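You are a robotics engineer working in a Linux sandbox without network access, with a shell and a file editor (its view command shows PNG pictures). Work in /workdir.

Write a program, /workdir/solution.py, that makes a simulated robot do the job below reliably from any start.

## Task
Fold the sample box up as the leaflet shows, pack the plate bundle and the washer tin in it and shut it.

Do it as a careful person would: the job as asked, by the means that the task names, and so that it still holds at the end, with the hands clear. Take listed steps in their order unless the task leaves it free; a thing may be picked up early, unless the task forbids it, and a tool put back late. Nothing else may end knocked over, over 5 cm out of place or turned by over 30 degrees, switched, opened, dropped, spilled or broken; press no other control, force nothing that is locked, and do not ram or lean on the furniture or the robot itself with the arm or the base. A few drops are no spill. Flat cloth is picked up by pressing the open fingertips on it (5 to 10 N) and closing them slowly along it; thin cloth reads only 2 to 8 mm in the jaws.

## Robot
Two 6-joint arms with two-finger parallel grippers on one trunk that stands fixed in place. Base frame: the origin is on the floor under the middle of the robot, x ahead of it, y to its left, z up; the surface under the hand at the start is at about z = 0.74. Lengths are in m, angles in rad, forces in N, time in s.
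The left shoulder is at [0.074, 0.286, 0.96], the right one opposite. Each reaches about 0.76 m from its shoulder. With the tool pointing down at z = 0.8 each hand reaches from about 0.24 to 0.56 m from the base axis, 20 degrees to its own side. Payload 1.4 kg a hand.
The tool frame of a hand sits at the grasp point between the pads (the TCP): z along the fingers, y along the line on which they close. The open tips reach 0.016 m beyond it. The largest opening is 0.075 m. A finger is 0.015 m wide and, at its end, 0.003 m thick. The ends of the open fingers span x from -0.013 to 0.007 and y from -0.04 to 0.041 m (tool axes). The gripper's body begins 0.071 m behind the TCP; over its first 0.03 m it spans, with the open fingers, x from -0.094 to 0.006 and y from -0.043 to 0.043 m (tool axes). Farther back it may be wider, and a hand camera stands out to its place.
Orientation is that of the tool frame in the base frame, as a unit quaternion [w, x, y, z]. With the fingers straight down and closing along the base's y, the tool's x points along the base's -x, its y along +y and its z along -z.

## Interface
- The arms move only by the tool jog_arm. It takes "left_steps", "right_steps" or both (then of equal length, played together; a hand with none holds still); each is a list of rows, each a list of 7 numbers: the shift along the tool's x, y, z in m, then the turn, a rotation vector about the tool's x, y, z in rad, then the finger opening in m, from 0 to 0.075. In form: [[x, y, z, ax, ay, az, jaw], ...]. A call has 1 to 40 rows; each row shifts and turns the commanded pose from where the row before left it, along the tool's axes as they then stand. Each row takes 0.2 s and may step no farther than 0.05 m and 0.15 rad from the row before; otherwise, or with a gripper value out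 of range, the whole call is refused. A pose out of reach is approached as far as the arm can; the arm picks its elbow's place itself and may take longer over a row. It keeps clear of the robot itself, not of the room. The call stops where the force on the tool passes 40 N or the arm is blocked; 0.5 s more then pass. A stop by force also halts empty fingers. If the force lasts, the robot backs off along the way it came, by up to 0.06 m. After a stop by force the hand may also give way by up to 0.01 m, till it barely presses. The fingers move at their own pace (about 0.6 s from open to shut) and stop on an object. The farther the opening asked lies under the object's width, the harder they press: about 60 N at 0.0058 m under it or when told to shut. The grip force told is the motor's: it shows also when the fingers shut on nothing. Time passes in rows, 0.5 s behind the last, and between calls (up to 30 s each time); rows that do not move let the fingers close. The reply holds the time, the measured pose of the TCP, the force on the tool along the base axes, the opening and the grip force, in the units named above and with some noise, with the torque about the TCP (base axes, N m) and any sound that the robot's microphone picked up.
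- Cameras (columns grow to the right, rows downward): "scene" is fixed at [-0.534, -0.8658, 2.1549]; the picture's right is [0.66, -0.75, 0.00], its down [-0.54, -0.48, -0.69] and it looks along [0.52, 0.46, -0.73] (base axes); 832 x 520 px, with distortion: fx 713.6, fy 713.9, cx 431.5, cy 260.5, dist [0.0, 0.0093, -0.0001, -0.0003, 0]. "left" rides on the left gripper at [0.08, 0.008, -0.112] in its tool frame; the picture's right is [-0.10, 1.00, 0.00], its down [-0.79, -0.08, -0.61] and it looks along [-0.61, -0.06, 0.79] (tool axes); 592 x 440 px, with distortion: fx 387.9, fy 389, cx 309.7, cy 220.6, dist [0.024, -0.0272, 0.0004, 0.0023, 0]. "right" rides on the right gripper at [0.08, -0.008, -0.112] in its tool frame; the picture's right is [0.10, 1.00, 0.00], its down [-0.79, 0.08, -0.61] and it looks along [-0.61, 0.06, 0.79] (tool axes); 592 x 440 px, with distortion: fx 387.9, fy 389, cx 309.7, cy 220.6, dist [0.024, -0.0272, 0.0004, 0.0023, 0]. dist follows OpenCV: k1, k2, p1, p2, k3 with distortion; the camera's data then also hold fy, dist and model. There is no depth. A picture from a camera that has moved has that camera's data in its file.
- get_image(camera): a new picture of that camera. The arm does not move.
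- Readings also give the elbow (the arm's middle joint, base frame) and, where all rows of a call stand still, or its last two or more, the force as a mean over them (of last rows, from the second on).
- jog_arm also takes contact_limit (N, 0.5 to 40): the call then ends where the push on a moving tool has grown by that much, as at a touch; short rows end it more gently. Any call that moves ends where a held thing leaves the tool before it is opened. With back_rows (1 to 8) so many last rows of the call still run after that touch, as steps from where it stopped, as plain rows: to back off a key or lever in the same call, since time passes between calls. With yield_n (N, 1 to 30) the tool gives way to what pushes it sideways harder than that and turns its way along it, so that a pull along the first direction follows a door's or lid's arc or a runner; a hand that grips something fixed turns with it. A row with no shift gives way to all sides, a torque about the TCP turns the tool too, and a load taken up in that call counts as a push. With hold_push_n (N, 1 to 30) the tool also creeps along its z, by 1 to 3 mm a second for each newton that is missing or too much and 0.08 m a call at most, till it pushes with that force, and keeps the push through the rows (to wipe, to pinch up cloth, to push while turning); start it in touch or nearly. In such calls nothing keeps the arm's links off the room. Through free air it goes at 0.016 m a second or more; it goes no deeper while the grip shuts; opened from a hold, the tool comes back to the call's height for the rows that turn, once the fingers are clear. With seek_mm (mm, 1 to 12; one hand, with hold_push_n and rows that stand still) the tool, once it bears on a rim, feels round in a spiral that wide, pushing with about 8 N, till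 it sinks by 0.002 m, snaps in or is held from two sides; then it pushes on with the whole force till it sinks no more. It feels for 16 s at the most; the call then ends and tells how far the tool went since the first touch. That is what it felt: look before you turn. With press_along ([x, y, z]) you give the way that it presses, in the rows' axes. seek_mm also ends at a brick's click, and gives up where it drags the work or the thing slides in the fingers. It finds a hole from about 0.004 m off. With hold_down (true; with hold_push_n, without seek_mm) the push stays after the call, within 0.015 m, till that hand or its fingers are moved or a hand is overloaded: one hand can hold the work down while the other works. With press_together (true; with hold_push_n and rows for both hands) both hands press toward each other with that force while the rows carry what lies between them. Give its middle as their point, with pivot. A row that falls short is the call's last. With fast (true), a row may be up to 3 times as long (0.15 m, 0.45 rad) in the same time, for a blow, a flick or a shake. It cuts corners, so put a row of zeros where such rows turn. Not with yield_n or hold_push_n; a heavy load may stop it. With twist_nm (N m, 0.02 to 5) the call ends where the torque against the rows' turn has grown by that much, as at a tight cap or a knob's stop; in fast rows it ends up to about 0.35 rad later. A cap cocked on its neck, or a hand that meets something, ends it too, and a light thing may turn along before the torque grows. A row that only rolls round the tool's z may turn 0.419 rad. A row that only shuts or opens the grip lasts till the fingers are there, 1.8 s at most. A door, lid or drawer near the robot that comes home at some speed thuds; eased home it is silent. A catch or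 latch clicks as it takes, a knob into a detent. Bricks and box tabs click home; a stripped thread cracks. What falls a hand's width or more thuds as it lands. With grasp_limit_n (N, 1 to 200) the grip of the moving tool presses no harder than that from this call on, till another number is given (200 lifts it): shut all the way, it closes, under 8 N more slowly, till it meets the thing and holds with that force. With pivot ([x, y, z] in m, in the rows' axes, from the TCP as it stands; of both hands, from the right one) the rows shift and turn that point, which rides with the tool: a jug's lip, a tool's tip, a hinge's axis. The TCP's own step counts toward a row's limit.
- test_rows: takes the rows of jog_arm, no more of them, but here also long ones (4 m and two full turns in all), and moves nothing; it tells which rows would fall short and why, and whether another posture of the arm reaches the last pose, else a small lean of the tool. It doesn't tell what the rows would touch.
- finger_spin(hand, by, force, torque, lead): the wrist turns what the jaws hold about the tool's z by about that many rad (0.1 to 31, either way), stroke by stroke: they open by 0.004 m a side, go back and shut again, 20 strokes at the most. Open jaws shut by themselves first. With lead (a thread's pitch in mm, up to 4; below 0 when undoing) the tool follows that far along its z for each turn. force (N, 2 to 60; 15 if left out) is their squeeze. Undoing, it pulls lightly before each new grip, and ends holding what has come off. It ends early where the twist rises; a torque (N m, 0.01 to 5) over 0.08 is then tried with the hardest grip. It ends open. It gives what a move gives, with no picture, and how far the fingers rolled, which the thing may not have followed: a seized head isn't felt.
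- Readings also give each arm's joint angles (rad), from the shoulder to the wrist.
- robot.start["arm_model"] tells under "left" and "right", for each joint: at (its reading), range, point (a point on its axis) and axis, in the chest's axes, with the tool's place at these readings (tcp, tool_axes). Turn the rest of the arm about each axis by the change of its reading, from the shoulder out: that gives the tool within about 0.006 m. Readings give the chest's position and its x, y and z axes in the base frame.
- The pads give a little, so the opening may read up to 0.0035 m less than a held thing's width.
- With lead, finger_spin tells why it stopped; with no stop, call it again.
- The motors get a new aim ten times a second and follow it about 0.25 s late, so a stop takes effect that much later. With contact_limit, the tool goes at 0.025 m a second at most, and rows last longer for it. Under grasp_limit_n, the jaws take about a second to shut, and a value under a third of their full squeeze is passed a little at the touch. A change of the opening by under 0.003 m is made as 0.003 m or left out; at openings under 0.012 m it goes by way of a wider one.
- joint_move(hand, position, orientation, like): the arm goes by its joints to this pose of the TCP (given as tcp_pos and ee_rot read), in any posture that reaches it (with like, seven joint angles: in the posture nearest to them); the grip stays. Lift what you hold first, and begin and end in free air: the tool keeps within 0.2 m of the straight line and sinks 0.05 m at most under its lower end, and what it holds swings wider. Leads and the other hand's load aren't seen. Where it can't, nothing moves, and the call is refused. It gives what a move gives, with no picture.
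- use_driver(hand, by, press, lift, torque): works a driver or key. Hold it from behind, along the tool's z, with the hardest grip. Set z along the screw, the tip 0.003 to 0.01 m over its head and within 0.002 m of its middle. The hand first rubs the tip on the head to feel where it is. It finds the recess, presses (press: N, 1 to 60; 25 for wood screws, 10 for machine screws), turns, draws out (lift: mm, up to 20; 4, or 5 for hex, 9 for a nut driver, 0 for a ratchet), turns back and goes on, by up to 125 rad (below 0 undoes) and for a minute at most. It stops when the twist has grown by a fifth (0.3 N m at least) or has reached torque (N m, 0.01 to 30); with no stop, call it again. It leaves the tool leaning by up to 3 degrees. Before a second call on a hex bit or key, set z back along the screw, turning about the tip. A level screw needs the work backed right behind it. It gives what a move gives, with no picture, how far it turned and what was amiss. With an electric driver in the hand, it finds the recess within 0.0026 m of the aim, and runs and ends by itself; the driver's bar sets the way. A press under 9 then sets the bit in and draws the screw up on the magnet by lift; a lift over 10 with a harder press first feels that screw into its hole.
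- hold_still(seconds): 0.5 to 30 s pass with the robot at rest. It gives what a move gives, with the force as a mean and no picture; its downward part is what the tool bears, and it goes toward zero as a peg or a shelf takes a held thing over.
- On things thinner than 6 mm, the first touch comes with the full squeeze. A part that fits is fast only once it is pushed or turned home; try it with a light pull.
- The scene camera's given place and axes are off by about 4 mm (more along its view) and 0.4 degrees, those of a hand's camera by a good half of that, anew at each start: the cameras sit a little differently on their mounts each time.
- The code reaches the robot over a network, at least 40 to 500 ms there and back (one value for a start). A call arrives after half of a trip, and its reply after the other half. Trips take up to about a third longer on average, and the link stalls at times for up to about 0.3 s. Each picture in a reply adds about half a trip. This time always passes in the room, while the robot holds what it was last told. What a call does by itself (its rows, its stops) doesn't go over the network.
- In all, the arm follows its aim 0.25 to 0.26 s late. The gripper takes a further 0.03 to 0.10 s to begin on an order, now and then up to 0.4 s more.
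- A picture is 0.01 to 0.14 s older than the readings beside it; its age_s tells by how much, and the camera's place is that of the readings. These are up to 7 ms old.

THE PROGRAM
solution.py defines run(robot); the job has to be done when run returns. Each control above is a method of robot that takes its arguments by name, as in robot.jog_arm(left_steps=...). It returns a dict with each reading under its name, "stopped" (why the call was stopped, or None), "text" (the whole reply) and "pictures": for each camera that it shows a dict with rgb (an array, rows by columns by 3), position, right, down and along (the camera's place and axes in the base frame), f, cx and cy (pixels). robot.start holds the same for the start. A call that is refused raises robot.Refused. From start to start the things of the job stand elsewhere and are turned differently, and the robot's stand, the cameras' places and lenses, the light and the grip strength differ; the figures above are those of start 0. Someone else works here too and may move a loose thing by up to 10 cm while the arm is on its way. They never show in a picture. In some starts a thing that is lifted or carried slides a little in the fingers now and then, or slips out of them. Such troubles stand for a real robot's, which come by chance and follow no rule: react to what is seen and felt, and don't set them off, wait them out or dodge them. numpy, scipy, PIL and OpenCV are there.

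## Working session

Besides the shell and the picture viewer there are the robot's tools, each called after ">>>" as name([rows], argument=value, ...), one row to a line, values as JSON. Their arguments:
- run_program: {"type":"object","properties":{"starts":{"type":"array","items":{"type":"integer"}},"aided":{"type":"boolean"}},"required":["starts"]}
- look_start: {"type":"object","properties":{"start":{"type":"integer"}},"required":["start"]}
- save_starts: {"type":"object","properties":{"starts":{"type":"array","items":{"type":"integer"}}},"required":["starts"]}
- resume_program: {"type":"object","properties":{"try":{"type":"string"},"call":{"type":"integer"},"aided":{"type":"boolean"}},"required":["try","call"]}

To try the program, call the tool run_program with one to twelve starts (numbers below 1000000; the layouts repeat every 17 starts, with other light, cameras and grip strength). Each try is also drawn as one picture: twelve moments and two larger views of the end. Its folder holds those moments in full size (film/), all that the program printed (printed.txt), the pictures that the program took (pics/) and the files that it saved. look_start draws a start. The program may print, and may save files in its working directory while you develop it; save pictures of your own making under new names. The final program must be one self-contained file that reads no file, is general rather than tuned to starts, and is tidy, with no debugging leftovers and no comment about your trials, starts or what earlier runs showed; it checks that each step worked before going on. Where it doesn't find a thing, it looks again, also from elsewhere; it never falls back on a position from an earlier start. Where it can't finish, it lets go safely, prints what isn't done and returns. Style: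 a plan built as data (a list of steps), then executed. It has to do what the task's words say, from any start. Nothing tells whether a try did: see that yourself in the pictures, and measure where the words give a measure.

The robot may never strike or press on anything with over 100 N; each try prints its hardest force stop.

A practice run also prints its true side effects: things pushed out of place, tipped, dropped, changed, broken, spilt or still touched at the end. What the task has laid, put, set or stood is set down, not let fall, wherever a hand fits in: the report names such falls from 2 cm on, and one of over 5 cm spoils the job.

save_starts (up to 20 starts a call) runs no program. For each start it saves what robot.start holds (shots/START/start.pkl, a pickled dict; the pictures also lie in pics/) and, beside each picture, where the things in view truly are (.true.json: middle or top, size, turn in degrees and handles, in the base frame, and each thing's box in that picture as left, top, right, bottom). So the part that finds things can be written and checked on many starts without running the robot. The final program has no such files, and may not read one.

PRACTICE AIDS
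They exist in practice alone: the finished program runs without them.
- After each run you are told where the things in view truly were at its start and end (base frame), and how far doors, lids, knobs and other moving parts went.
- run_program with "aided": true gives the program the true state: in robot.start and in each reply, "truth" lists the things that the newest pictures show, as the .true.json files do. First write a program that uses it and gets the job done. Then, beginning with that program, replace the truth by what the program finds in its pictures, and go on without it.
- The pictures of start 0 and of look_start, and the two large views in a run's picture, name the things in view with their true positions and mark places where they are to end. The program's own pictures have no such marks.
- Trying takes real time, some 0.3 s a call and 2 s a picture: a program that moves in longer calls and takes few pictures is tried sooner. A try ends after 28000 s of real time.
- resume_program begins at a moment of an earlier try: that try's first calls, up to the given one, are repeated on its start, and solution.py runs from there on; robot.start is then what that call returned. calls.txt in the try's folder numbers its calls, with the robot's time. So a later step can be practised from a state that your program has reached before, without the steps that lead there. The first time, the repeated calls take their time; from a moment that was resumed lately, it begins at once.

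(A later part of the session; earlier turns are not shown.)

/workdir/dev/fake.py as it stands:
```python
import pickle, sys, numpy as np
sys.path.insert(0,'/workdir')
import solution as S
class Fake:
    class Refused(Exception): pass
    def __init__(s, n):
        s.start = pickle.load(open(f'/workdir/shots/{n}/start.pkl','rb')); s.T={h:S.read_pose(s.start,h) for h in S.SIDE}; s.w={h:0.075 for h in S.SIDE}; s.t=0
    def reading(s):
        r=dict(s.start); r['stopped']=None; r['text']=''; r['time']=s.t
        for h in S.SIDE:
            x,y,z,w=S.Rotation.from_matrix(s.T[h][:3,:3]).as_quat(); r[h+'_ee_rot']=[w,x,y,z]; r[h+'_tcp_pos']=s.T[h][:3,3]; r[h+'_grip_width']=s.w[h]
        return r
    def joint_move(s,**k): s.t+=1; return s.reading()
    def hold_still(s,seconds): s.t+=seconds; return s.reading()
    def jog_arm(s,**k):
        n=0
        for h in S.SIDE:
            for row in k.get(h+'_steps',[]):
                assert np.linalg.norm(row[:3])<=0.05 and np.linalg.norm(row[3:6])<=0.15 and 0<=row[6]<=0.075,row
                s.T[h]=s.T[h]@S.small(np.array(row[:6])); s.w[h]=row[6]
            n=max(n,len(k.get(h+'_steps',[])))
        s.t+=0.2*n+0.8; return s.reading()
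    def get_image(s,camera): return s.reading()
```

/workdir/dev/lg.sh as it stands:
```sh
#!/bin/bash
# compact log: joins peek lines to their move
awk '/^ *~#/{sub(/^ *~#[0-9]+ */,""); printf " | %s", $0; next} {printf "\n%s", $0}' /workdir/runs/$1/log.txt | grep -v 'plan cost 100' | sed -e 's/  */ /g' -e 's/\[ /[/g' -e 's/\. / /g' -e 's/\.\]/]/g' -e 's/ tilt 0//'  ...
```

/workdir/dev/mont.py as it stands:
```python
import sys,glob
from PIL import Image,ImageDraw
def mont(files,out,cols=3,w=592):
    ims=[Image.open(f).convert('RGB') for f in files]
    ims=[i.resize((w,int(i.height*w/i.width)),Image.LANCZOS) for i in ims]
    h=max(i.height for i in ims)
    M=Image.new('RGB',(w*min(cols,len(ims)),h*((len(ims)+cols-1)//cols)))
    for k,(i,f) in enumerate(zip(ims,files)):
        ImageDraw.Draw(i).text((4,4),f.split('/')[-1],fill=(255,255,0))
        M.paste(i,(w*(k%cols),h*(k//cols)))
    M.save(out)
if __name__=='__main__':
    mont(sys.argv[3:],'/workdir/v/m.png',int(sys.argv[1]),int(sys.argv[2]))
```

>>> run_program(starts=[32,49,20,24,17,18,30,33], aided=true)

```text
start 32: the program ran to its end; ended at 474 s after 150 calls; force stops 0; side effects: none; picture: runs/105_start32/film.png
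truly, at the start (base frame, m): sample box middle [0.326, 0.072, 0.741], turned -3.0 degrees; plate bundle middle [0.261, -0.228, 0.748], turned -57.0 degrees; sample box inside top [0.326, 0.074, 0.743], turned -3.0 degrees; washer tin middle [0.406, -0.211, 0.748], turned -77.0 degrees; sample box back wall middle [0.332, 0.181, 0.741], turned to -0.0 degrees (shut 90.0, open 0.0); sample box inner wall middle [0.316, -0.098, 0.741], turned to 0.0 degrees (shut 90.0, open 0.0); sample box left side middle [0.212, 0.079, 0.741], turned to -0.0 degrees (shut 90.0, open 0.0); sample box wall top middle [0.318, -0.068, 0.741], turned to -0.0 degrees (shut 90.0, open 0.0); sample box right side middle [0.44, 0.065, 0.741], turned to -0.0 degrees (shut 90.0, open 0.0); sample box front wall middle [0.32, -0.037, 0.741], turned to -0.0 degrees (shut 90.0, open 0.0); sample box left back ear middle [0.218, 0.186, 0.741], turned to 0.0 degrees (shut 90.0, open 0.0); sample box right back ear middle [0.446, 0.173, 0.741], turned to 0.0 degrees (shut 90.0, open 0.0); sample box right front ear middle [0.433, -0.042, 0.741], turned to -0.0 degrees (shut 90.0, open 0.0); sample box left front ear middle [0.206, -0.029, 0.741], turned to -0.0 degrees (shut 90.0, open 0.0); sample box lid middle [0.338, 0.285, 0.741], turned to 0.0 degrees (shut 90.0, open 0.0); folding leaflet middle [0.588, 0.147, 0.873], turned -96.0 degrees
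truly, at the end (base frame, m): sample box middle [0.373, -0.2, 0.741], turned 21.0 degrees; plate bundle middle [0.371, -0.485, 0.748], turned -57.0 degrees; sample box inside top [0.373, -0.198, 0.743], turned 21.0 degrees; washer tin middle [0.505, -0.446, 0.748], turned -77.0 degrees; folded work shirt middle [0.34, 0.646, 0.769], turned -89.0 degrees; sample box left front ear middle [0.304, -0.34, 0.742], turned to 0.0 degrees (shut 90.0, open 0.0); sample box inner wall middle [0.433, -0.359, 0.742], turned to 0.0 degrees (shut 90.0, open 0.0); sample box wall top middle [0.422, -0.331, 0.742], turned to 0.1 degrees (shut 90.0, open 0.0); sample box front wall middle [0.412, -0.302, 0.742], turned to 0.0 degrees (shut 90.0, open 0.0); sample box left side middle [0.266, -0.24, 0.742], turned to 0.0 degrees (shut 90.0, open 0.0); sample box right front ear middle [0.518, -0.26, 0.742], turned to 0.2 degrees (shut 90.0, open 0.0); ear defenders middle [-0.05, -0.75, 1.001], turned 170.0 degrees; sample box right side middle [0.48, -0.16, 0.742], turned to 0.0 degrees (shut 90.0, open 0.0)
truly, parts that move: sample box back wall turns from 90 (shut) to 0 (open) degrees: -0 at the start, -0.1 to -0 on the way, 0 at the end; sample box inner wall turns from 90 (shut) to 0 (open) degrees: 0 at the start, 0 to 0 on the way, 0 at the end; sample box left side turns from 90 (shut) to 0 (open) degrees: -0 at the start, -0 to 0.2 on the way, 0 at the end; sample box wall top turns from 90 (shut) to 0 (open) degrees: -0 at the start, -0 to 0.1 on the way, 0.1 at the end; sample box right side turns from 90 (shut) to 0 (open) degrees: -0 at the start, -0 to 0.2 on the way, 0 at the end; sample box front wall turns from 90 (shut) to 0 (open) degrees: -0 at the start, -0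 to -0 on the way, 0 at the end; sample box left back ear turns from 90 (shut) to 0 (open) degrees: 0 at the start, 0 to 0.3 on the way, 0.2 at the end; sample box right back ear turns from 90 (shut) to 0 (open) degrees: 0 at the start, 0 to 0.3 on the way, 0.3 at the end
END crack the far side

start 49: the program ran to its end; ended at 177 s after 98 calls; force stops 0; side effects: none; picture: runs/105_start49/film.png
truly, at the start (base frame, m): sample box middle [0.326, 0.072, 0.741], turned -3.0 degrees; plate bundle middle [0.261, -0.228, 0.748], turned -57.0 degrees; sample box inside top [0.326, 0.074, 0.743], turned -3.0 degrees; washer tin middle [0.406, -0.211, 0.748], turned -77.0 degrees; sample box back wall middle [0.332, 0.181, 0.741], turned to -0.0 degrees (shut 90.0, open 0.0); sample box left side middle [0.212, 0.079, 0.741], turned to -0.0 degrees (shut 90.0, open 0.0); sample box right side middle [0.44, 0.065, 0.741], turned to -0.0 degrees (shut 90.0, open 0.0); sample box front wall middle [0.32, -0.037, 0.741], turned to -0.0 degrees (shut 90.0, open 0.0); sample box inner wall middle [0.316, -0.098, 0.741], turned to 0.0 degrees (shut 90.0, open 0.0); sample box wall top middle [0.318, -0.068, 0.741], turned to -0.0 degrees (shut 90.0, open 0.0); sample box left back ear middle [0.218, 0.186, 0.741], turned to 0.0 degrees (shut 90.0, open 0.0); sample box right back ear middle [0.446, 0.173, 0.741], turned to 0.0 degrees (shut 90.0, open 0.0); sample box left front ear middle [0.206, -0.029, 0.741], turned to -0.0 degrees (shut 90.0, open 0.0); sample box right front ear middle [0.433, -0.042, 0.741], turned to -0.0 degrees (shut 90.0, open 0.0); folding leaflet middle [0.588, 0.147, 0.873], turned -96.0 degrees; sample box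 lid middle [0.338, 0.285, 0.741], turned to 0.0 degrees (shut 90.0, open 0.0)
truly, at the end (base frame, m): sample box middle [0.326, 0.072, 0.741], turned -3.0 degrees; plate bundle middle [0.19, -0.293, 0.748], turned -51.0 degrees; sample box inside top [0.326, 0.074, 0.743], turned -3.0 degrees; washer tin middle [0.406, -0.211, 0.748], turned -77.0 degrees; sample box lid flap middle [0.344, 0.384, 0.741], turned to 0.0 degrees (shut 90.0, open 0.0); folded work shirt middle [0.34, 0.646, 0.769], turned -89.0 degrees; sample box lid middle [0.338, 0.285, 0.741], turned to 0.0 degrees (shut 90.0, open 0.0); sample box left lid wing middle [0.235, 0.294, 0.741], turned to 0.0 degrees (shut 90.0, open 0.0); sample box right lid wing middle [0.442, 0.282, 0.741], turned to 0.0 degrees (shut 90.0, open 0.0); sample box back wall middle [0.332, 0.181, 0.741], turned to -0.0 degrees (shut 90.0, open 0.0); sample box left back ear middle [0.218, 0.186, 0.741], turned to 0.0 degrees (shut 90.0, open 0.0); sample box right back ear middle [0.446, 0.173, 0.741], turned to 0.0 degrees (shut 90.0, open 0.0)
truly, parts that move: sample box back wall turns from 90 (shut) to 0 (open) degrees: -0 at the start, -0 to -0 on the way, -0 at the end; sample box left side turns from 90 (shut) to 0 (open) degrees: -0 at the start, -0 to -0 on the way, -0 at the end; sample box right side turns from 90 (shut) to 0 (open) degrees: -0 at the start, -0 to -0 on the way, -0 at the end; sample box front wall turns from 90 (shut) to 0 (open) degrees: -0 at the start, -0 to -0 on the way, -0 at the end; sample box inner wall turns from 90 (shut) to 0 (open) degrees: 0 at the start, 0 to 0 on the way, 0 at the end; sample box wall top turns from 90 (shut) to 0 (open) degrees: -0 at the start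, -0 to -0 on the way, -0 at the end; sample box left back ear turns from 90 (shut) to 0 (open) degrees: 0 at the start, 0 to 0 on the way, 0 at the end; sample box right back ear turns from 90 (shut) to 0 (open) degrees: 0 at the start, 0 to 0 on the way, 0 at the end
END move the plate bundle aside

start 20: the program ran to its end; ended at 1254 s after 392 calls; force stops 0; side effects: none; picture: runs/105_start20/film.png
truly, at the start (base frame, m): sample box middle [0.407, -0.065, 0.741], turned 42.0 degrees; plate bundle middle [0.365, -0.323, 0.748], turned 16.0 degrees; sample box inside top [0.406, -0.063, 0.743], turned 42.0 degrees; washer tin middle [0.517, -0.332, 0.748], turned -102.0 degrees; folded work shirt middle [0.44, 0.496, 0.769], turned -89.0 degrees; folded work shirt middle [0.457, 0.501, 0.749], turned -91.0 degrees; sample box left front ear middle [0.396, -0.221, 0.741], turned to -0.0 degrees (shut 90.0, open 0.0); sample box left side middle [0.323, -0.142, 0.741], turned to 0.0 degrees (shut 90.0, open 0.0); sample box right lid wing middle [0.337, 0.165, 0.741], turned to 0.0 degrees (shut 90.0, open 0.0); sample box lid flap middle [0.196, 0.166, 0.741], turned to 0.0 degrees (shut 90.0, open 0.0); sample box left back ear middle [0.25, -0.062, 0.741], turned to 0.0 degrees (shut 90.0, open 0.0); sample box front wall middle [0.481, -0.145, 0.741], turned to -0.0 degrees (shut 90.0, open 0.0); sample box lid middle [0.263, 0.093, 0.741], turned to -0.0 degrees (shut 90.0, open 0.0); sample box wall top middle [0.502, -0.168, 0.741], turned to -0.0 degrees (shut 90.0, open 0.0); sample box inner wall middle [0.522, -0.19, 0.741], turned to 0.0 degrees (shut 90.0, open 0.0); sample box right back ear middle [0.419,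 0.092, 0.741], turned to 0.0 degrees (shut 90.0, open 0.0)
truly, at the end (base frame, m): sample box middle [0.42, -0.099, 0.741], turned 1.0 degrees; folded work shirt middle [0.44, 0.496, 0.769], turned -89.0 degrees; sample box wall top middle [0.421, -0.177, 0.797], turned to 88.5 degrees (shut 90.0, open 0.0); sample box front wall middle [0.421, -0.18, 0.769], turned to 89.5 degrees (shut 90.0, open 0.0); sample box inner wall middle [0.421, -0.173, 0.77], turned to 90.8 degrees (shut 90.0, open 0.0); sample box lid flap middle [0.421, -0.169, 0.767], turned to 85.3 degrees (shut 90.0, open 0.0)
truly, parts that move: sample box left front ear turns from 90 (shut) to 0 (open) degrees: -0 at the start, -12.5 to 153.3 on the way, 89.6 at the end; sample box left side turns from 90 (shut) to 0 (open) degrees: 0 at the start, 0 to 140.7 on the way, 89.8 at the end; sample box right lid wing turns from 90 (shut) to 0 (open) degrees: 0 at the start, 0 to 172 on the way, 102.5 at the end; sample box lid flap turns from 90 (shut) to 0 (open) degrees: 0 at the start, 0 to 117.7 on the way, 85.3 at the end; sample box left back ear turns from 90 (shut) to 0 (open) degrees: 0 at the start, -12.4 to 159.5 on the way, 89.5 at the end; sample box front wall turns from 90 (shut) to 0 (open) degrees: -0 at the start, -0.1 to 90.5 on the way, 89.5 at the end; sample box lid turns from 90 (shut) to 0 (open) degrees: -0 at the start, -1.4 to 94.5 on the way, 94.5 at the end; sample box wall top turns from 90 (shut) to 0 (open) degrees: -0 at the start, -0 to 96.8 on the way, 88.5 at the end
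END None

start 24: the program ran to its end; ended at 1245 s after 428 calls; force stops 0; side effects: none; picture: runs/105_start24/film.png
truly, at the start (base frame, m): sample box middle [0.271, 0.124, 0.741], turned -152.0 degrees; plate bundle middle [0.288, -0.235, 0.748], turned -9.0 degrees; sample box inside top [0.272, 0.122, 0.743], turned -152.0 degrees; washer tin middle [0.407, -0.251, 0.748], turned -107.0 degrees; sample box lid flap middle [0.418, -0.152, 0.741], turned to 0.0 degrees (shut 90.0, open 0.0); sample box right lid wing middle [0.282, -0.116, 0.741], turned to 0.0 degrees (shut 90.0, open 0.0); sample box lid middle [0.371, -0.064, 0.741], turned to 0.0 degrees (shut 90.0, open 0.0); sample box left side middle [0.372, 0.178, 0.741], turned to -0.0 degrees (shut 90.0, open 0.0); sample box back wall middle [0.322, 0.027, 0.741], turned to -0.0 degrees (shut 90.0, open 0.0); sample box front wall middle [0.219, 0.22, 0.741], turned to -0.0 degrees (shut 90.0, open 0.0); sample box left back ear middle [0.422, 0.083, 0.741], turned to 0.0 degrees (shut 90.0, open 0.0); sample box left lid wing middle [0.464, -0.019, 0.741], turned to 0.0 degrees (shut 90.0, open 0.0); sample box left front ear middle [0.321, 0.272, 0.741], turned to -0.0 degrees (shut 90.0, open 0.0); sample box right back ear middle [0.221, -0.025, 0.741], turned to 0.0 degrees (shut 90.0, open 0.0); sample box right side middle [0.17, 0.07, 0.741], turned to -0.0 degrees (shut 90.0, open 0.0); sample box wall top middle [0.205, 0.248, 0.741], turned to -0.0 degrees (shut 90.0, open 0.0)
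truly, at the end (base frame, m): sample box middle [0.383, 0.102, 0.741], turned -177.0 degrees; folded work shirt middle [0.34, 0.596, 0.769], turned -89.0 degrees; sample box wall top middle [0.379, 0.18, 0.797], turned to 89.7 degrees (shut 90.0, open 0.0); sample box front wall middle [0.379, 0.184, 0.769], turned to 89.5 degrees (shut 90.0, open 0.0); blue work shirt middle [0.689, -0.339, 0.788], its own corners (two of the hem, then the upper outer ends) [[0.595, -0.347, 0.748], [0.7, -0.319, 0.746], [0.61, -0.468, 0.756], [0.62, -0.279, 0.745]], the middle of its top edge [0.8, -0.37, 0.748], 12% lying open
truly, parts that move: sample box lid flap turns from 90 (shut) to 0 (open) degrees: 0 at the start, 0 to 116.7 on the way, 85.4 at the end; sample box right lid wing turns from 90 (shut) to 0 (open) degrees: 0 at the start, 0 to 169.1 on the way, 100.5 at the end; sample box lid turns from 90 (shut) to 0 (open) degrees: 0 at the start, -1.4 to 94.4 on the way, 94.4 at the end; sample box left side turns from 90 (shut) to 0 (open) degrees: -0 at the start, -0.1 to 145.3 on the way, 89.7 at the end; sample box back wall turns from 90 (shut) to 0 (open) degrees: -0 at the start, -3.3 to 90.4 on the way, 88 at the end; sample box front wall turns from 90 (shut) to 0 (open) degrees: -0 at the start, -0.1 to 90.5 on the way, 89.5 at the end; sample box left back ear turns from 90 (shut) to 0 (open) degrees: 0 at the start, -20.3 to 149.7 on the way, 89.7 at the end; sample box left lid wing turns from 90 (shut) to 0 (open) degrees: 0 at the start, -0.1 to 172 on the way, 102.2 at the end
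END None

start 17: the program ran to its end; ended at 1054 s after 315 calls; force stops 0; side effects: none; picture: runs/105_start17/film.png
truly, at the start (base frame, m): sample box middle [0.324, 0.105, 0.741], turned -174.0 degrees; plate bundle middle [0.347, -0.306, 0.748], turned -33.0 degrees; sample box inside top [0.325, 0.103, 0.743], turned -174.0 degrees; washer tin middle [0.473, -0.294, 0.748], turned -116.0 degrees; sample box lid flap middle [0.359, -0.206, 0.741], turned to 0.0 degrees (shut 90.0, open 0.0); sample box lid middle [0.348, -0.107, 0.741], turned to 0.0 degrees (shut 90.0, open 0.0); sample box back wall middle [0.337, -0.003, 0.741], turned to -0.0 degrees (shut 90.0, open 0.0); sample box right side middle [0.211, 0.092, 0.741], turned to -0.0 degrees (shut 90.0, open 0.0); sample box front wall middle [0.312, 0.214, 0.741], turned to -0.0 degrees (shut 90.0, open 0.0); sample box left side middle [0.438, 0.118, 0.741], turned to -0.0 degrees (shut 90.0, open 0.0); sample box right lid wing middle [0.246, -0.122, 0.741], turned to 0.0 degrees (shut 90.0, open 0.0); sample box left lid wing middle [0.451, -0.099, 0.741], turned to 0.0 degrees (shut 90.0, open 0.0); sample box right back ear middle [0.223, -0.015, 0.741], turned to 0.0 degrees (shut 90.0, open 0.0); sample box wall top middle [0.309, 0.244, 0.741], turned to -0.0 degrees (shut 90.0, open 0.0); sample box right front ear middle [0.199, 0.199, 0.741], turned to -0.0 degrees (shut 90.0, open 0.0); sample box left back ear middle [0.45, 0.011, 0.741], turned to 0.0 degrees (shut 90.0, open 0.0)
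truly, at the end (base frame, m): sample box middle [0.388, 0.131, 0.741], turned -178.0 degrees; folded work shirt middle [0.39, 0.546, 0.769], turned -89.0 degrees; sample box wall top middle [0.386, 0.209, 0.797], turned to 89.6 degrees (shut 90.0, open 0.0); sample box front wall middle [0.385, 0.212, 0.769], turned to 89.5 degrees (shut 90.0, open 0.0); sample box lid middle [0.388, 0.124, 0.793], turned to 94.5 degrees (shut 90.0, open 0.0); sample box right side middle [0.301, 0.128, 0.769], turned to 89.7 degrees (shut 90.0, open 0.0); sample box right lid wing middle [0.311, 0.124, 0.772], turned to 102.4 degrees (shut 90.0, open 0.0)
truly, parts that move: sample box lid flap turns from 90 (shut) to 0 (open) degrees: 0 at the start, 0 to 117.1 on the way, 85.3 at the end; sample box lid turns from 90 (shut) to 0 (open) degrees: 0 at the start, -1.3 to 94.5 on the way, 94.5 at the end; sample box back wall turns from 90 (shut) to 0 (open) degrees: -0 at the start, -2.9 to 90.4 on the way, 87.9 at the end; sample box right side turns from 90 (shut) to 0 (open) degrees: -0 at the start, -0 to 142 on the way, 89.7 at the end; sample box front wall turns from 90 (shut) to 0 (open) degrees: -0 at the start, -0.1 to 90.4 on the way, 89.5 at the end; sample box left side turns from 90 (shut) to 0 (open) degrees: -0 at the start, -0 to 142.5 on the way, 89.7 at the end; sample box right lid wing turns from 90 (shut) to 0 (open) degrees: 0 at the start, 0 to 172 on the way, 102.4 at the end; sample box left lid wing turns from 90 (shut) to 0 (open) degrees: 0 at the start, 0 to 172 on the way, 102.4 at the end
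END None

start 18: the program ran to its end; ended at 1243 s after 379 calls; force stops 0; side effects: none; picture: runs/105_start18/film.png
truly, at the start (base frame, m): sample box middle [0.411, 0.174, 0.741], turned 177.0 degrees; plate bundle middle [0.301, -0.339, 0.748], turned 134.0 degrees; sample box inside top [0.411, 0.172, 0.743], turned 177.0 degrees; washer tin middle [0.417, -0.276, 0.748], turned -96.0 degrees; sample box lid flap middle [0.396, -0.138, 0.741], turned to 0.0 degrees (shut 90.0, open 0.0); sample box right lid wing middle [0.298, -0.038, 0.741], turned to 0.0 degrees (shut 90.0, open 0.0); sample box lid middle [0.401, -0.039, 0.741], turned to 0.0 degrees (shut 90.0, open 0.0); folded work shirt middle [0.39, 0.546, 0.769], turned -89.0 degrees; sample box right back ear middle [0.292, 0.072, 0.741], turned to 0.0 degrees (shut 90.0, open 0.0); sample box left lid wing middle [0.504, -0.047, 0.741], turned to 0.0 degrees (shut 90.0, open 0.0); sample box back wall middle [0.406, 0.065, 0.741], turned to -0.0 degrees (shut 90.0, open 0.0); folded work shirt middle [0.407, 0.551, 0.749], turned -91.0 degrees; sample box right front ear middle [0.302, 0.287, 0.741], turned to -0.0 degrees (shut 90.0, open 0.0); sample box inner wall middle [0.418, 0.345, 0.741], turned to -0.0 degrees (shut 90.0, open 0.0); sample box wall top middle [0.417, 0.314, 0.741], turned to -0.0 degrees (shut 90.0, open 0.0); sample box front wall middle [0.416, 0.283, 0.741], turned to -0.0 degrees (shut 90.0, open 0.0)
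truly, at the end (base frame, m): sample box middle [0.403, 0.095, 0.741], turned 179.0 degrees; folded work shirt middle [0.39, 0.546, 0.769], turned -89.0 degrees; folded work shirt middle [0.407, 0.551, 0.749], turned -91.0 degrees; sample box wall top middle [0.404, 0.174, 0.797], turned to 89.9 degrees (shut 90.0, open 0.0); sample box front wall middle [0.404, 0.177, 0.769], turned to 89.5 degrees (shut 90.0, open 0.0); sample box inner wall middle [0.404, 0.17, 0.769], turned to 89.4 degrees (shut 90.0, open 0.0); sample box lid flap middle [0.404, 0.165, 0.767], turned to 85.2 degrees (shut 90.0, open 0.0)
truly, parts that move: sample box lid flap turns from 90 (shut) to 0 (open) degrees: 0 at the start, 0 to 116.1 on the way, 85.2 at the end; sample box right lid wing turns from 90 (shut) to 0 (open) degrees: 0 at the start, 0 to 172 on the way, 102.3 at the end; sample box lid turns from 90 (shut) to 0 (open) degrees: 0 at the start, -1.3 to 94.6 on the way, 94.6 at the end; sample box right back ear turns from 90 (shut) to 0 (open) degrees: 0 at the start, -8.6 to 156.7 on the way, 89.5 at the end; sample box left lid wing turns from 90 (shut) to 0 (open) degrees: 0 at the start, 0 to 172 on the way, 102.5 at the end; sample box back wall turns from 90 (shut) to 0 (open) degrees: -0 at the start, -2.6 to 90.4 on the way, 87.9 at the end; sample box right front ear turns from 90 (shut) to 0 (open) degrees: -0 at the start, -8.6 to 153.3 on the way, 89.6 at the end; sample box inner wall turns from 90 (shut) to 0 (open) degrees: -0 at the start, -0 to 109.3 on the way, 89.4 at the end
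END None

start 30: the program ran to its end; ended at 1242 s after 402 calls; force stops 0; side effects: none; picture: runs/105_start30/film.png
truly, at the start (base frame, m): sample box middle [0.513, 0.202, 0.741], turned 162.0 degrees; plate bundle middle [0.499, -0.233, 0.748], turned 55.0 degrees; sample box inside top [0.512, 0.2, 0.743], turned 162.0 degrees; washer tin middle [0.631, -0.16, 0.748], turned -94.0 degrees; ear defenders middle [0.15, -0.75, 1.001], turned 170.0 degrees; sample box right front ear middle [0.437, 0.339, 0.741], turned to -0.0 degrees (shut 90.0, open 0.0); sample box right side middle [0.404, 0.237, 0.741], turned to -0.0 degrees (shut 90.0, open 0.0); folded work shirt middle [0.539, 0.646, 0.769], turned -89.0 degrees; top tool cabinet drawer middle [-0.05, -0.617, 0.872], slid to 0.0 (shut 0.0, open 0.375); folded work shirt middle [0.556, 0.651, 0.749], turned -91.0 degrees; sample box inner wall middle [0.565, 0.364, 0.741], turned to -0.0 degrees (shut 90.0, open 0.0); sample box wall top middle [0.556, 0.335, 0.741], turned to -0.0 degrees (shut 90.0, open 0.0); sample box front wall middle [0.546, 0.306, 0.741], turned to -0.0 degrees (shut 90.0, open 0.0); second tool cabinet drawer middle [-0.05, -0.617, 0.779], slid to 0.0 (shut 0.0, open 0.375)
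truly, at the end (base frame, m): sample box middle [0.439, 0.101, 0.741], turned -180.0 degrees; ear defenders middle [0.15, -0.75, 1.001], turned 170.0 degrees; folded work shirt middle [0.539, 0.646, 0.769], turned -89.0 degrees; folded work shirt middle [0.556, 0.651, 0.749], turned -91.0 degrees; sample box wall top middle [0.438, 0.179, 0.797], turned to 90.0 degrees (shut 90.0, open 0.0); sample box right front ear middle [0.381, 0.179, 0.769], turned to 89.6 degrees (shut 90.0, open 0.0); sample box front wall middle [0.438, 0.183, 0.769], turned to 89.5 degrees (shut 90.0, open 0.0); sample box lid flap middle [0.438, 0.171, 0.767], turned to 85.2 degrees (shut 90.0, open 0.0); top tool cabinet drawer middle [-0.05, -0.617, 0.872], slid to 0.0 (shut 0.0, open 0.375)
truly, parts that move: sample box right front ear turns from 90 (shut) to 0 (open) degrees: -0 at the start, -14.6 to 154.6 on the way, 89.6 at the end; sample box right side turns from 90 (shut) to 0 (open) degrees: -0 at the start, -2.3 to 143.2 on the way, 89.7 at the end; top tool cabinet drawer slides from 0 (shut) to 375 (open) mm: 0 at the start, 0 to 0 on the way, 0 at the end; sample box inner wall turns from 90 (shut) to 0 (open) degrees: -0 at the start, -0 to 108.6 on the way, 89.3 at the end; sample box wall top turns from 90 (shut) to 0 (open) degrees: -0 at the start, -0 to 96.2 on the way, 90 at the end; sample box front wall turns from 90 (shut) to 0 (open) degrees: -0 at the start, -0.1 to 90.4 on the way, 89.5 at the end; second tool cabinet drawer slides from 0 (shut) to 375 (open) mm: 0 at the start, 0 to 0 on the way, 0 at the end; sample box right back ear turns from 90 (shut) to 0 (open) degrees: 0 at the start, -14.8 to 155.2 on the way, 89.5 at the end
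END None

start 33: the program ran to its end; ended at 1047 s after 358 calls; force stops 0; side effects: none; picture: runs/105_start33/film.png
truly, at the start (base frame, m): sample box middle [0.391, 0.214, 0.741], turned 158.0 degrees; plate bundle middle [0.325, -0.231, 0.748], turned 177.0 degrees; sample box inside top [0.391, 0.213, 0.743], turned 158.0 degrees; washer tin middle [0.478, -0.208, 0.748], turned -114.0 degrees; sample box back wall middle [0.351, 0.113, 0.741], turned to -0.0 degrees (shut 90.0, open 0.0); sample box right back ear middle [0.245, 0.157, 0.741], turned to 0.0 degrees (shut 90.0, open 0.0); sample box right side middle [0.285, 0.257, 0.741], turned to -0.0 degrees (shut 90.0, open 0.0); sample box lid middle [0.312, 0.016, 0.741], turned to -0.0 degrees (shut 90.0, open 0.0); sample box right lid wing middle [0.215, 0.052, 0.741], turned to 0.0 degrees (shut 90.0, open 0.0); sample box left back ear middle [0.457, 0.072, 0.741], turned to 0.0 degrees (shut 90.0, open 0.0); sample box left lid wing middle [0.406, -0.025, 0.741], turned to 0.0 degrees (shut 90.0, open 0.0); sample box left side middle [0.497, 0.171, 0.741], turned to -0.0 degrees (shut 90.0, open 0.0); sample box front wall middle [0.432, 0.315, 0.741], turned to -0.0 degrees (shut 90.0, open 0.0); sample box right front ear middle [0.326, 0.356, 0.741], turned to -0.0 degrees (shut 90.0, open 0.0); sample box lid flap middle [0.275, -0.076, 0.741], turned to 0.0 degrees (shut 90.0, open 0.0); sample box wall top middle [0.444, 0.344, 0.741], turned to -0.0 degrees (shut 90.0, open 0.0)
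truly, at the end (base frame, m): folded work shirt middle [0.439, 0.596, 0.769], turned -89.0 degrees; sample box wall top middle [0.405, 0.174, 0.797], turned to 89.9 degrees (shut 90.0, open 0.0); sample box front wall middle [0.405, 0.178, 0.769], turned to 89.5 degrees (shut 90.0, open 0.0)
truly, parts that move: sample box back wall turns from 90 (shut) to 0 (open) degrees: -0 at the start, -2 to 90.4 on the way, 87.9 at the end; sample box right back ear turns from 90 (shut) to 0 (open) degrees: 0 at the start, -8.2 to 151.6 on the way, 89.5 at the end; sample box right side turns from 90 (shut) to 0 (open) degrees: -0 at the start, -0 to 140.1 on the way, 89.7 at the end; sample box lid turns from 90 (shut) to 0 (open) degrees: -0 at the start, -1.2 to 94.6 on the way, 94.6 at the end; sample box right lid wing turns from 90 (shut) to 0 (open) degrees: 0 at the start, 0 to 164.7 on the way, 97.6 at the end; sample box left back ear turns from 90 (shut) to 0 (open) degrees: 0 at the start, -13.2 to 148.9 on the way, 89.6 at the end; sample box left lid wing turns from 90 (shut) to 0 (open) degrees: 0 at the start, 0 to 172 on the way, 102.2 at the end; sample box left side turns from 90 (shut) to 0 (open) degrees: -0 at the start, -0 to 142.5 on the way, 89.7 at the end
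END None
```

```bash
cd /workdir; W=170 dev/lg.sh 105_start49 | grep -v "^ fit" | cut -c1-170 | head -60; python3 dev/mont.py 2 600 runs/105_start49/map.png runs/105_start32/map.png runs/105_start49/film/00*.png runs/105_start49/film/11*.png
```

```text
=== #2 2s find the blank attempt 0
 spot #8 plate bundle None ([0.261, -0.228, 0.748], -57.0, 0)
 spot #8 washer tin [417.5 -207 0 ] ([0.406, -0.211, 0.748], -77.0, 0)
 spot #11 plate bundle [265 -233 124.2] ([0.261, -0.228, 0.748], -57.0, 0)
 spot #11 washer tin [417.5 -207 0 ] ([0.406, -0.211, 0.748], -77.0, 0)
 spot #25 washer tin [411.2 -209 0 ] ([0.406, -0.211, 0.748], -77.0, 0)
 spot #27 plate bundle [265.9 -227.4 123.8] ([0.261, -0.228, 0.748], -57.0, 0)
 #27 41s cpu8 base [327.5 75.3 -2.8] err [1.5 3.3 0.5]
 
edge 0.146 station [330 -110 4.6]
=== #27 41s move the plate bundle aside attempt 0
 spot #29 plate bundle [265.8 -227.3 124 ] ([0.261, -0.228, 0.748], -57.0, 0)
 plan cost 0.0 option 48 of 96 {'r': ([0.06, 0.08, -1.0], [0.59, 0.8, 0.1])} at [327.5 75.3] 2.4s
 spot #31 plate bundle [266.3 -226.8 123.3] ([0.261, -0.228, 0.748], -57.0, 0)
 #32 r aim [46.2 -304.8 3.8] miss [1.4 0.9 -1.8] F [-0.8 0.2 0.5] w75.0
 #33 r grip 0 -> 0.0
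move the plate bundle aside: the fingers missed the plate bundle
 #36 r grip 25 -> 25.0
 #37 r aim [46.5 -305.8 32 ] miss [-0.6 -0.1 0 ] F [0.5 -0.1 -0.2] w25.0
 #38 r aim [45.2 -307.5 62 ] miss [-1.4 -0.9 -0.4] F [0.5 1.3 0 ] w25.0
 #39 r aim [43.9 -309.1 91.9] miss [-0.9 0.8 0.6] F [0.1 0.3 -0.7] w25.0
 #42 68s cpu11 base [328.1 74.7 -3 ] err [2.1 2.7 0.4]
 
=== #42 68s move the plate bundle aside attempt 1
 spot #44 plate bundle [194.2 -294.4 129.4] ([0.19, -0.293, 0.748], -51.0, 0)
move the plate bundle aside: no hand gets at the plate bundle
 #49 80s cpu17 base [327.5 75.5 -2.9] err [1.5 3.6 0.5]
 
=== #49 80s move the plate bundle aside attempt 2
 spot #51 plate bundle [195 -293 129.1] ([0.19, -0.293, 0.748], -51.0, 0)
move the plate bundle aside: no hand gets at the plate bundle
 #57 94s cpu23 base [327.9 75.6 -2.9] err [1.9 3.6 0.5]
 
=== #57 94s move the plate bundle aside attempt 2
 spot #59 plate bundle [195 -293.5 129.1] ([0.19, -0.293, 0.748], -51.0, 0)
move the plate bundle aside: no hand gets at the plate bundle
 #65 108s cpu28 base [327.9 74.8 -3 ] err [1.9 2.8 0.4]
 
=== #65 108s move the plate bundle aside attempt 2
 spot #67 plate bundle [195.2 -293 129.5] ([0.19, -0.293, 0.748], -51.0, 0)
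move the plate bundle aside: no hand gets at the plate bundle
 #73 122s cpu34 base [327.4 74.9 -2.9] err [1.4 2.9 0.4]
 
=== #73 122s move the plate bundle aside attempt 2
 spot #75 plate bundle [195.3 -292.7 129.3] ([0.19, -0.293, 0.748], -51.0, 0)
move the plate bundle aside: no hand gets at the plate bundle
 #81 138s cpu41 base [327.5 75.4 -2.9] err [1.5 3.4 0.5]
 
=== #81 138s move the plate bundle aside attempt 2
 spot #83 plate bundle [195.3 -293 129.3] ([0.19, -0.293, 0.748], -51.0, 0)
move the plate bundle aside: no hand gets at the plate bundle
 #89 154s cpu47 base [327.3 75.7 -2.8] err [1.3 3.7 0.5]
 
=== #89 154s move the plate bundle aside attempt 2
 spot #91 plate bundle [195.8 -293.2 129.8] ([0.19, -0.293, 0.748], -51.0, 0)
move the plate bundle aside: no hand gets at the plate bundle
 #97 169s cpu53 base [327.3 75.2 -2.9] err [1.2 3.2 0.5]
 nw 2(0)
END move the plate bundle aside 177s
```

View /workdir/v/m.png

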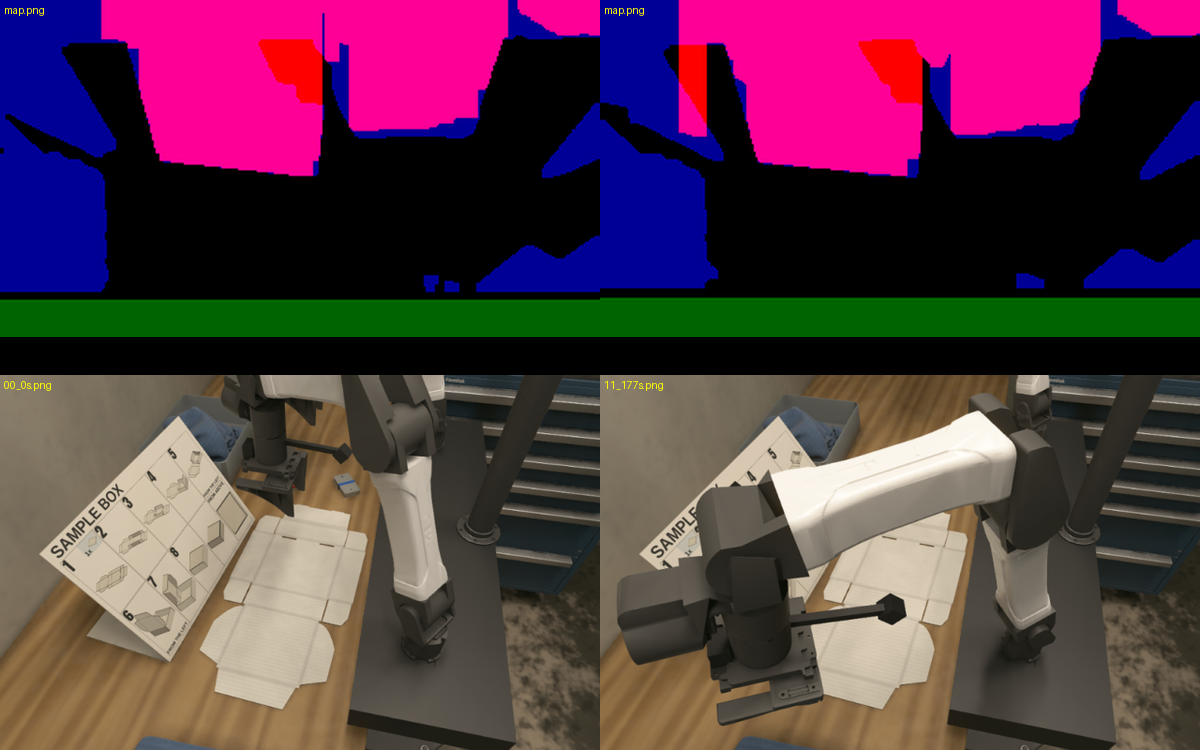

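```bash
cd /workdir; cat dev/why.py; cat dev/dry.py | head -50
```

```text
from dry import *
def why(job, hand, stroke, box=None, top=3):
    pl=job.planner; b=job.belief; box=b.box() if box is None else box
    q,margin=b.joints(hand,np.stack([S.key_pose(box,stroke.stances,k) for k in stroke.keys],1))
    extra,share=S.lead(hand,q,np.array([box[:3,:3]@k.force for k in stroke.keys]),S.END); asked=q+extra
    spare=np.minimum(asked-S.LIMITS[:,0],S.LIMITS[:,1]-asked).min(-1); m=np.minimum(margin,spare+0.1)
    room=np.array([pl.room.gap(S.arm_balls(hand,q[:,i],k.jaw)) for i,k in enumerate(stroke.keys)]).T
    trunk=np.array([np.minimum(S.trunk_gap(S.arm_balls(hand,q[:,i],k.jaw))-0.008,S.trunk_gap(S.arm_balls(hand,asked[:,i],k.jaw))-0.006) for i,k in enumerate(stroke.keys)]).T
    work=np.array([pl.work_gap(S.arm_balls(hand,q[:,i],k.jaw),box,k.shape,stroke.touches) for i,k in enumerate(stroke.keys)]).T
    soft=lambda g,w:3*np.maximum(0,1-g/w)**2+5*(g<0)
    cost=stroke.costs+8*(1-share.min(1))**2+soft(m.min(1)-0.04,0.2)+soft(np.minimum(room,trunk).min(1),0.025)+soft(work.min(1),0.008)
    for s in np.argsort(cost)[:top]:
        i=work[s].argmin(); k=stroke.keys[i]; balls=S.arm_balls(hand,q[s,i],k.jaw)
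        near=sorted((round(float(S.block_gaps(balls,T,h).min())*1000),n,int(S.block_gaps(balls,T,h).argmin())) for n,(T,h) in zip(S.PANELS,S.panel_blocks(box,k.shape or b.shape)))[:3]
        print(hand,'cost %.1f'%cost[s],'z',stroke.stances[s][:,2].round(2).tolist(),'x',stroke.stances[s][:,0].round(2).tolist(),'margin %.2f@%d'%(m[s].min(),m[s].argmin()),'share %.2f'%share[s].min(),'room %.0f@%d trunk %.0f@%d work %.0f@%d'%(room[s].min()*1000,room[s].argmin(),trunk[s].min()*1000,trunk[s].argmin(),work[s].min()*1000,i),near if work[s].min()<0.004 else '')
class Got(Exception): pass
def options_for(job,step):
    old=S.Planner.best_of
    def grab(self,options,box): raise Got(options)
    S.Planner.best_of=grab
    try: step.action(job,*step.arguments)
    except Got as g: return g.args[0]
    finally: S.Planner.best_of=old
SHAPES={}
def shape_before(title):
    sh={n:0.0 for n in S.CREASES}
    for st in S.make_plan():
        if st.title==title: return sh,st
        a=st.arguments; f=st.action.__name__
        sh.update({a[0]:14} if f in('pry','hoist') else {a[0]:82} if f=='stand_up' else {a[0]:0.6*a[2]} if f=='fold_in' else {a[0]:85} if f=='tuck' else {n:90 for n in S.FRONT+('near side','far side','near front ear','far front ear')} if f=='roll' else {'back wall':40} if f=='tilt' else {})
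def setup(run,title,place=None):
    job,_=start(sorted(glob.glob(f'/workdir/runs/{run}/state*.pkl'))[1]); job.belief.x[:3]=job.station if place is None else place
    for n in list(job.room.items):
        if job.in_the_way(n)>0 and 'pack' not in title: del job.room.items[n]
    sh,st=shape_before(title); job.belief.assume(sh); job.belief.rests=['back wall' if title=='set the tray down' else 'base']; return job,st
if __name__=='__main__':
    job,st=setup(sys.argv[1],sys.argv[2]); 
    for o in options_for(job,st)[:int(sys.argv[3]) if len(sys.argv)>3 else 2]:
        print('option',job.planner.choose(o,job.belief.box())[0])
        for h,s in o.items(): why(job,h,s,top=2)
import os; os.environ['OFFLINE']='1'; os.environ['OPENBLAS_NUM_THREADS']='1'
import sys, glob, time, builtins, numpy as np
from fake import *
LOG=[]
def quiet(*a,**k): LOG.append(' '.join(str(x) for x in a))
S.print=quiet
S.Rig.move=S._move; S.Job.take_stock=S._stock
def look(self, unsure=()):
    k=np.zeros(len(S.PANELS)); t=time.process_time(); self.watch(list(unsure),k); self.belief.rests=self.belief.rests[-1:] if os.environ.get('BACK') and len(unsure)>1 else self.belief.rests[:1]; S.print('watch %.1fs'%(time.process_time()-t),' '.join('%s %.0f'%(S.ab(n),v) for n,v in zip(S.PANELS,k)))
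S.Eyes.look=look; S.Eyes.sight=lambda s,h: None; S.Eyes.glance=lambda *a,**k: None; S.Eyes.spot=lambda *a,**k: True
def find_item(self,name):
    near=self.room.items[name]; _find(self,name); self.room.items[name]=near
_find=S.Eyes.find_item; S.Eyes.find_item=find_item
S.Rig.miss=lambda *a: np.zeros(3)
S.Job.gripping=lambda *a: True
def grip(self,hand,jaw,*a,**k):
    S._grip(self,hand,jaw,*a,**k); self.clicks+=2*(k.get('grasp_limit_n')==9); return 0.009
S.Rig.grip=grip
_carry=S.Job.carry
def carry(self,name,goals,height):
    _carry(self,name,goals,height)
    y=[a for a in self.rig.aim.values() if a is not S.PARK['left'] and a is not S.PARK['right']]
    if height and name=='plate bundle': p=self.beside_box(self.room.items[name]); self.room.items[name][2]=self.belief.x[2]+np.pi/2*(abs(p[0])>0.02)
S.Job.carry=carry
def costs():
    c=[l.split()[2]+'/'+l.split()[4] for l in LOG if 'plan cost' in l]; return ' '.join(c if len(c)<5 else c[:2]+['..%d..'%len(c)]+c[-2:])
def start(path):
    n=int(path.split('start')[1].split('/')[0]); f=Fake(n%17); r=S.Counter(f); job,title=S.load_state(r,path)
    f.T=dict(job.rig.sent); f.w=dict(job.rig.jaw); job.rig.reading=f.reading(); return job,title
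if __name__=='__main__':
  for run in sys.argv[1:]:
    job,title=start(sorted(glob.glob(f'/workdir/runs/{run}/state*.pkl'))[int(os.environ.get('STATE',1))]); plan=S.logged_plan(); out=[]
    if os.environ.get('STATION'): job.eyes.survey=lambda: None; job.survey()
    for step in plan[[s.title for s in plan].index(title):]:
        LOG.clear(); t=time.process_time(); t0=job.rig.robot.t; ok=job.achieve(step._replace(tries=2 if "pack" in step.title else 1),plan)
        if LOG: out.append('%s%s[%s]%s'%(''.join(w[0] for w in step.title.split() if w!='the'),'' if ok else '!!!',costs(),' '.join(l for l in LOG if l.startswith(step.title))))
        if os.environ.get('P') and LOG: print(out[-1][:200], job.belief.x[:3]*[1000,1000,57.3], 'cpu %.0f'%(time.process_time()-t), flush=True)
        if os.environ.get('V'): print('\n'.join(LOG)); print('cpu %.1f sim %.0f'%(time.process_time()-t,job.rig.robot.t-t0))
        if not ok and not os.environ.get('GO'): break
    print(run,job.station*[1000,1000,57.3],' '.join(out),'sim %.0f calls %d cpu %.0f'%(job.rig.robot.t,job.rig.robot.n,time.process_time()),flush=True)
```

```bash
cd /workdir; W=150 dev/lg.sh 105_start32 | grep -v "^ fit" | grep -v "plan cost 100" | grep -v "^ *$" | cut -c1-150 | sed -n '7,$p' | grep -v " aim " | head -70
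```

```text
edge 0.155 station [330 -120 9.2]
=== #24 45s move the plate bundle aside attempt 0
 spot #26 plate bundle [266.2 -226.4 123.6] ([0.261, -0.228, 0.748], -57.0, 0)
 plan cost 0.0 option 48 of 96 {'r': ([0.06, 0.08, -1.0], [0.59, 0.8, 0.1])} at [326.8 76.6] 2.4s
 spot #28 plate bundle [265.9 -225.9 123.5] ([0.261, -0.228, 0.748], -57.0, 0)
 #30 r grip 0 -> 46.2
 #34 r grip 59 -> 59.6
 spot #37 plate bundle [376.7 -482.3 123.6] ([0.371, -0.485, 0.748], -57.0, 0)
=== #37 82s move the washer tin aside attempt 0
 spot #39 washer tin [409.3 -207.8 0 ] ([0.406, -0.211, 0.748], -77.0, 0)
 plan cost 0.0 option 120 of 240 {'r': ([-0.2, 0.01, -0.98], [0.98, -0.05, -0.2])} at [326.8 76.6] 6.0s
 spot #41 washer tin [410.4 -207.6 0 ] ([0.406, -0.211, 0.748], -77.0, 0)
 #43 r grip 0 -> 52.2
 #47 r grip 66 -> 65.9
 spot #50 washer tin [512 -442 0] ([0.505, -0.446, 0.748], -77.0, 0)
=== #50 114s slide the blank into reach attempt 0
 plan cost 0.0 option 0 of 12 {'r': ([0.0, 0.0, -1.0], [0.0, -1.0, -0.0]), 'l': ([-0.0, -0.0, -1.0], [0.72, 0.7, -0.0])} at [326.8 76.6] 0.5s
 #57 130s cpu18 base [327 29.9 -0.9] err [3 6.1 1.1]
 plan cost 0.0 option 0 of 12 {'r': ([-0.0, -0.0, -1.0], [0.87, 0.49, -0.0]), 'l': ([-0.0, -0.0, -1.0], [0.28, 0.96, -0.0])} at [327 29.9] 0.5s
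 #64 145s cpu20 base [327.1 -23.8 1.4] err [2.7 3.1 0.8]
 plan cost 0.0 option 0 of 12 {'r': ([-0.0, -0.0, -1.0], [0.72, 0.7, -0.0]), 'l': ([-0.0, 0.0, -1.0], [0.7, -0.71, -0.0])} at [327.1 -23.8] 0.6s
 #71 162s cpu22 base [328.7 -56.4 3.5] err [2.4 1.3 0.5]
 plan cost 0.0 option 0 of 12 {'r': ([-0.0, -0.0, -1.0], [0.52, 0.86, -0.0]), 'l': ([-0.0, 0.0, -1.0], [0.86, -0.51, -0.0])} at [328.7 -56.4] 0.6s
 #78 180s cpu24 base [328.3 -100.7 7.2] err [2.2 2 0.5]
 plan cost 0.0 option 0 of 12 {'r': ([-0.0, -0.0, -1.0], [0.97, 0.25, -0.0]), 'l': ([-0.0, -0.0, -1.0], [0.52, 0.86, -0.0])} at [328.3 -100.7] 0.6s
 #85 195s cpu26 base [330.8 -114.7 8.3] err [2.6 1.2 0.4]
=== #85 195s crack the far side attempt 0
 plan cost 7.0 option 0 of 4 {'r': ([-0.02, 0.2, -0.98], [-0.1, 0.98, 0.2]), 'l': ([0.0, -0.64, -0.76], [0.0, 0.76, -0.64])} at [367.5 -200 ] 1.0s
 plan cost 0.0 option 0 of 12 {'r': ([0.0, -0.0, -1.0], [0.0, 1.0, -0.0]), 'l': ([-0.0, -0.0, -1.0], [0.52, 0.86, -0.0])} at [330.8 -114.7] 0.5s
 #92 231s cpu46 base [344.5 -146.6 12 ] err [3.5 0.8 0.5]
 plan cost 0.0 option 0 of 12 {'r': ([-0.0, 0.0, -1.0], [0.86, -0.51, -0.0]), 'l': ([0.0, -0.0, -1.0], [-0.5, 0.87, -0.0])} at [344.5 -146.6] 0.6s
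 #99 247s cpu48 base [362.4 -187.4 17.3] err [4.5 1.8 0.3]
 plan cost 0.0 option 0 of 12 {'r': ([0.0, -0.0, -1.0], [-0.26, 0.97, -0.0]), 'l': ([-0.0, 0.0, -1.0], [0.86, -0.51, -0.0])} at [362.4 -187.4] 0.6s
 #106 266s cpu50 base [366.6 -200.1 19.8] err [4.2 0.5 0.4]
 plan cost 6.3 option 0 of 4 {'r': ([-0.03, 0.29, -0.96], [-0.1, 0.95, 0.3]), 'l': ([0.0, -0.64, -0.76], [0.0, 0.76, -0.64])} at [366.6 -200.1] 1.0s
 #120 310s cpu52 base [372 -199.6 20.3] err [4.6 1.3 0.4]
=== #120 310s crack the far side attempt 1
 plan cost 8.6 option 0 of 4 {'r': ([-0.02, 0.2, -0.98], [-0.1, 0.98, 0.2]), 'l': ([0.0, -0.64, -0.76], [0.0, 0.76, -0.64])} at [372 -199.6] 0.8s
 plan cost 9.2 option 0 of 4 {'r': ([-0.02, 0.2, -0.98], [-0.1, 0.98, 0.2]), 'l': ([0.0, -0.64, -0.76], [0.0, 0.76, -0.64])} at [367.5 -200 ] 1.0s
 #134 379s cpu79 base [378 -198.4 20.8] err [5 1.2 0.3]
=== #134 379s crack the far side attempt 2
crack the far side: the hands find no room for it
 #139 409s cpu104 base [377.7 -198.4 20.8] err [4.7 1.3 0.2]
=== #139 409s crack the far side attempt 2
crack the far side: the hands find no room for it
 #144 438s cpu129 base [377.7 -198.3 20.9] err [4.7 1.3 0.3]
 nw 2(0~)
=== #144 438s crack the far side attempt 2
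crack the far side: the hands find no room for it
 #149 466s cpu154 base [378 -197.7 20.9] err [4.9 1.9 0.3]
 nw 2(0~)
END crack the far side 474s
```

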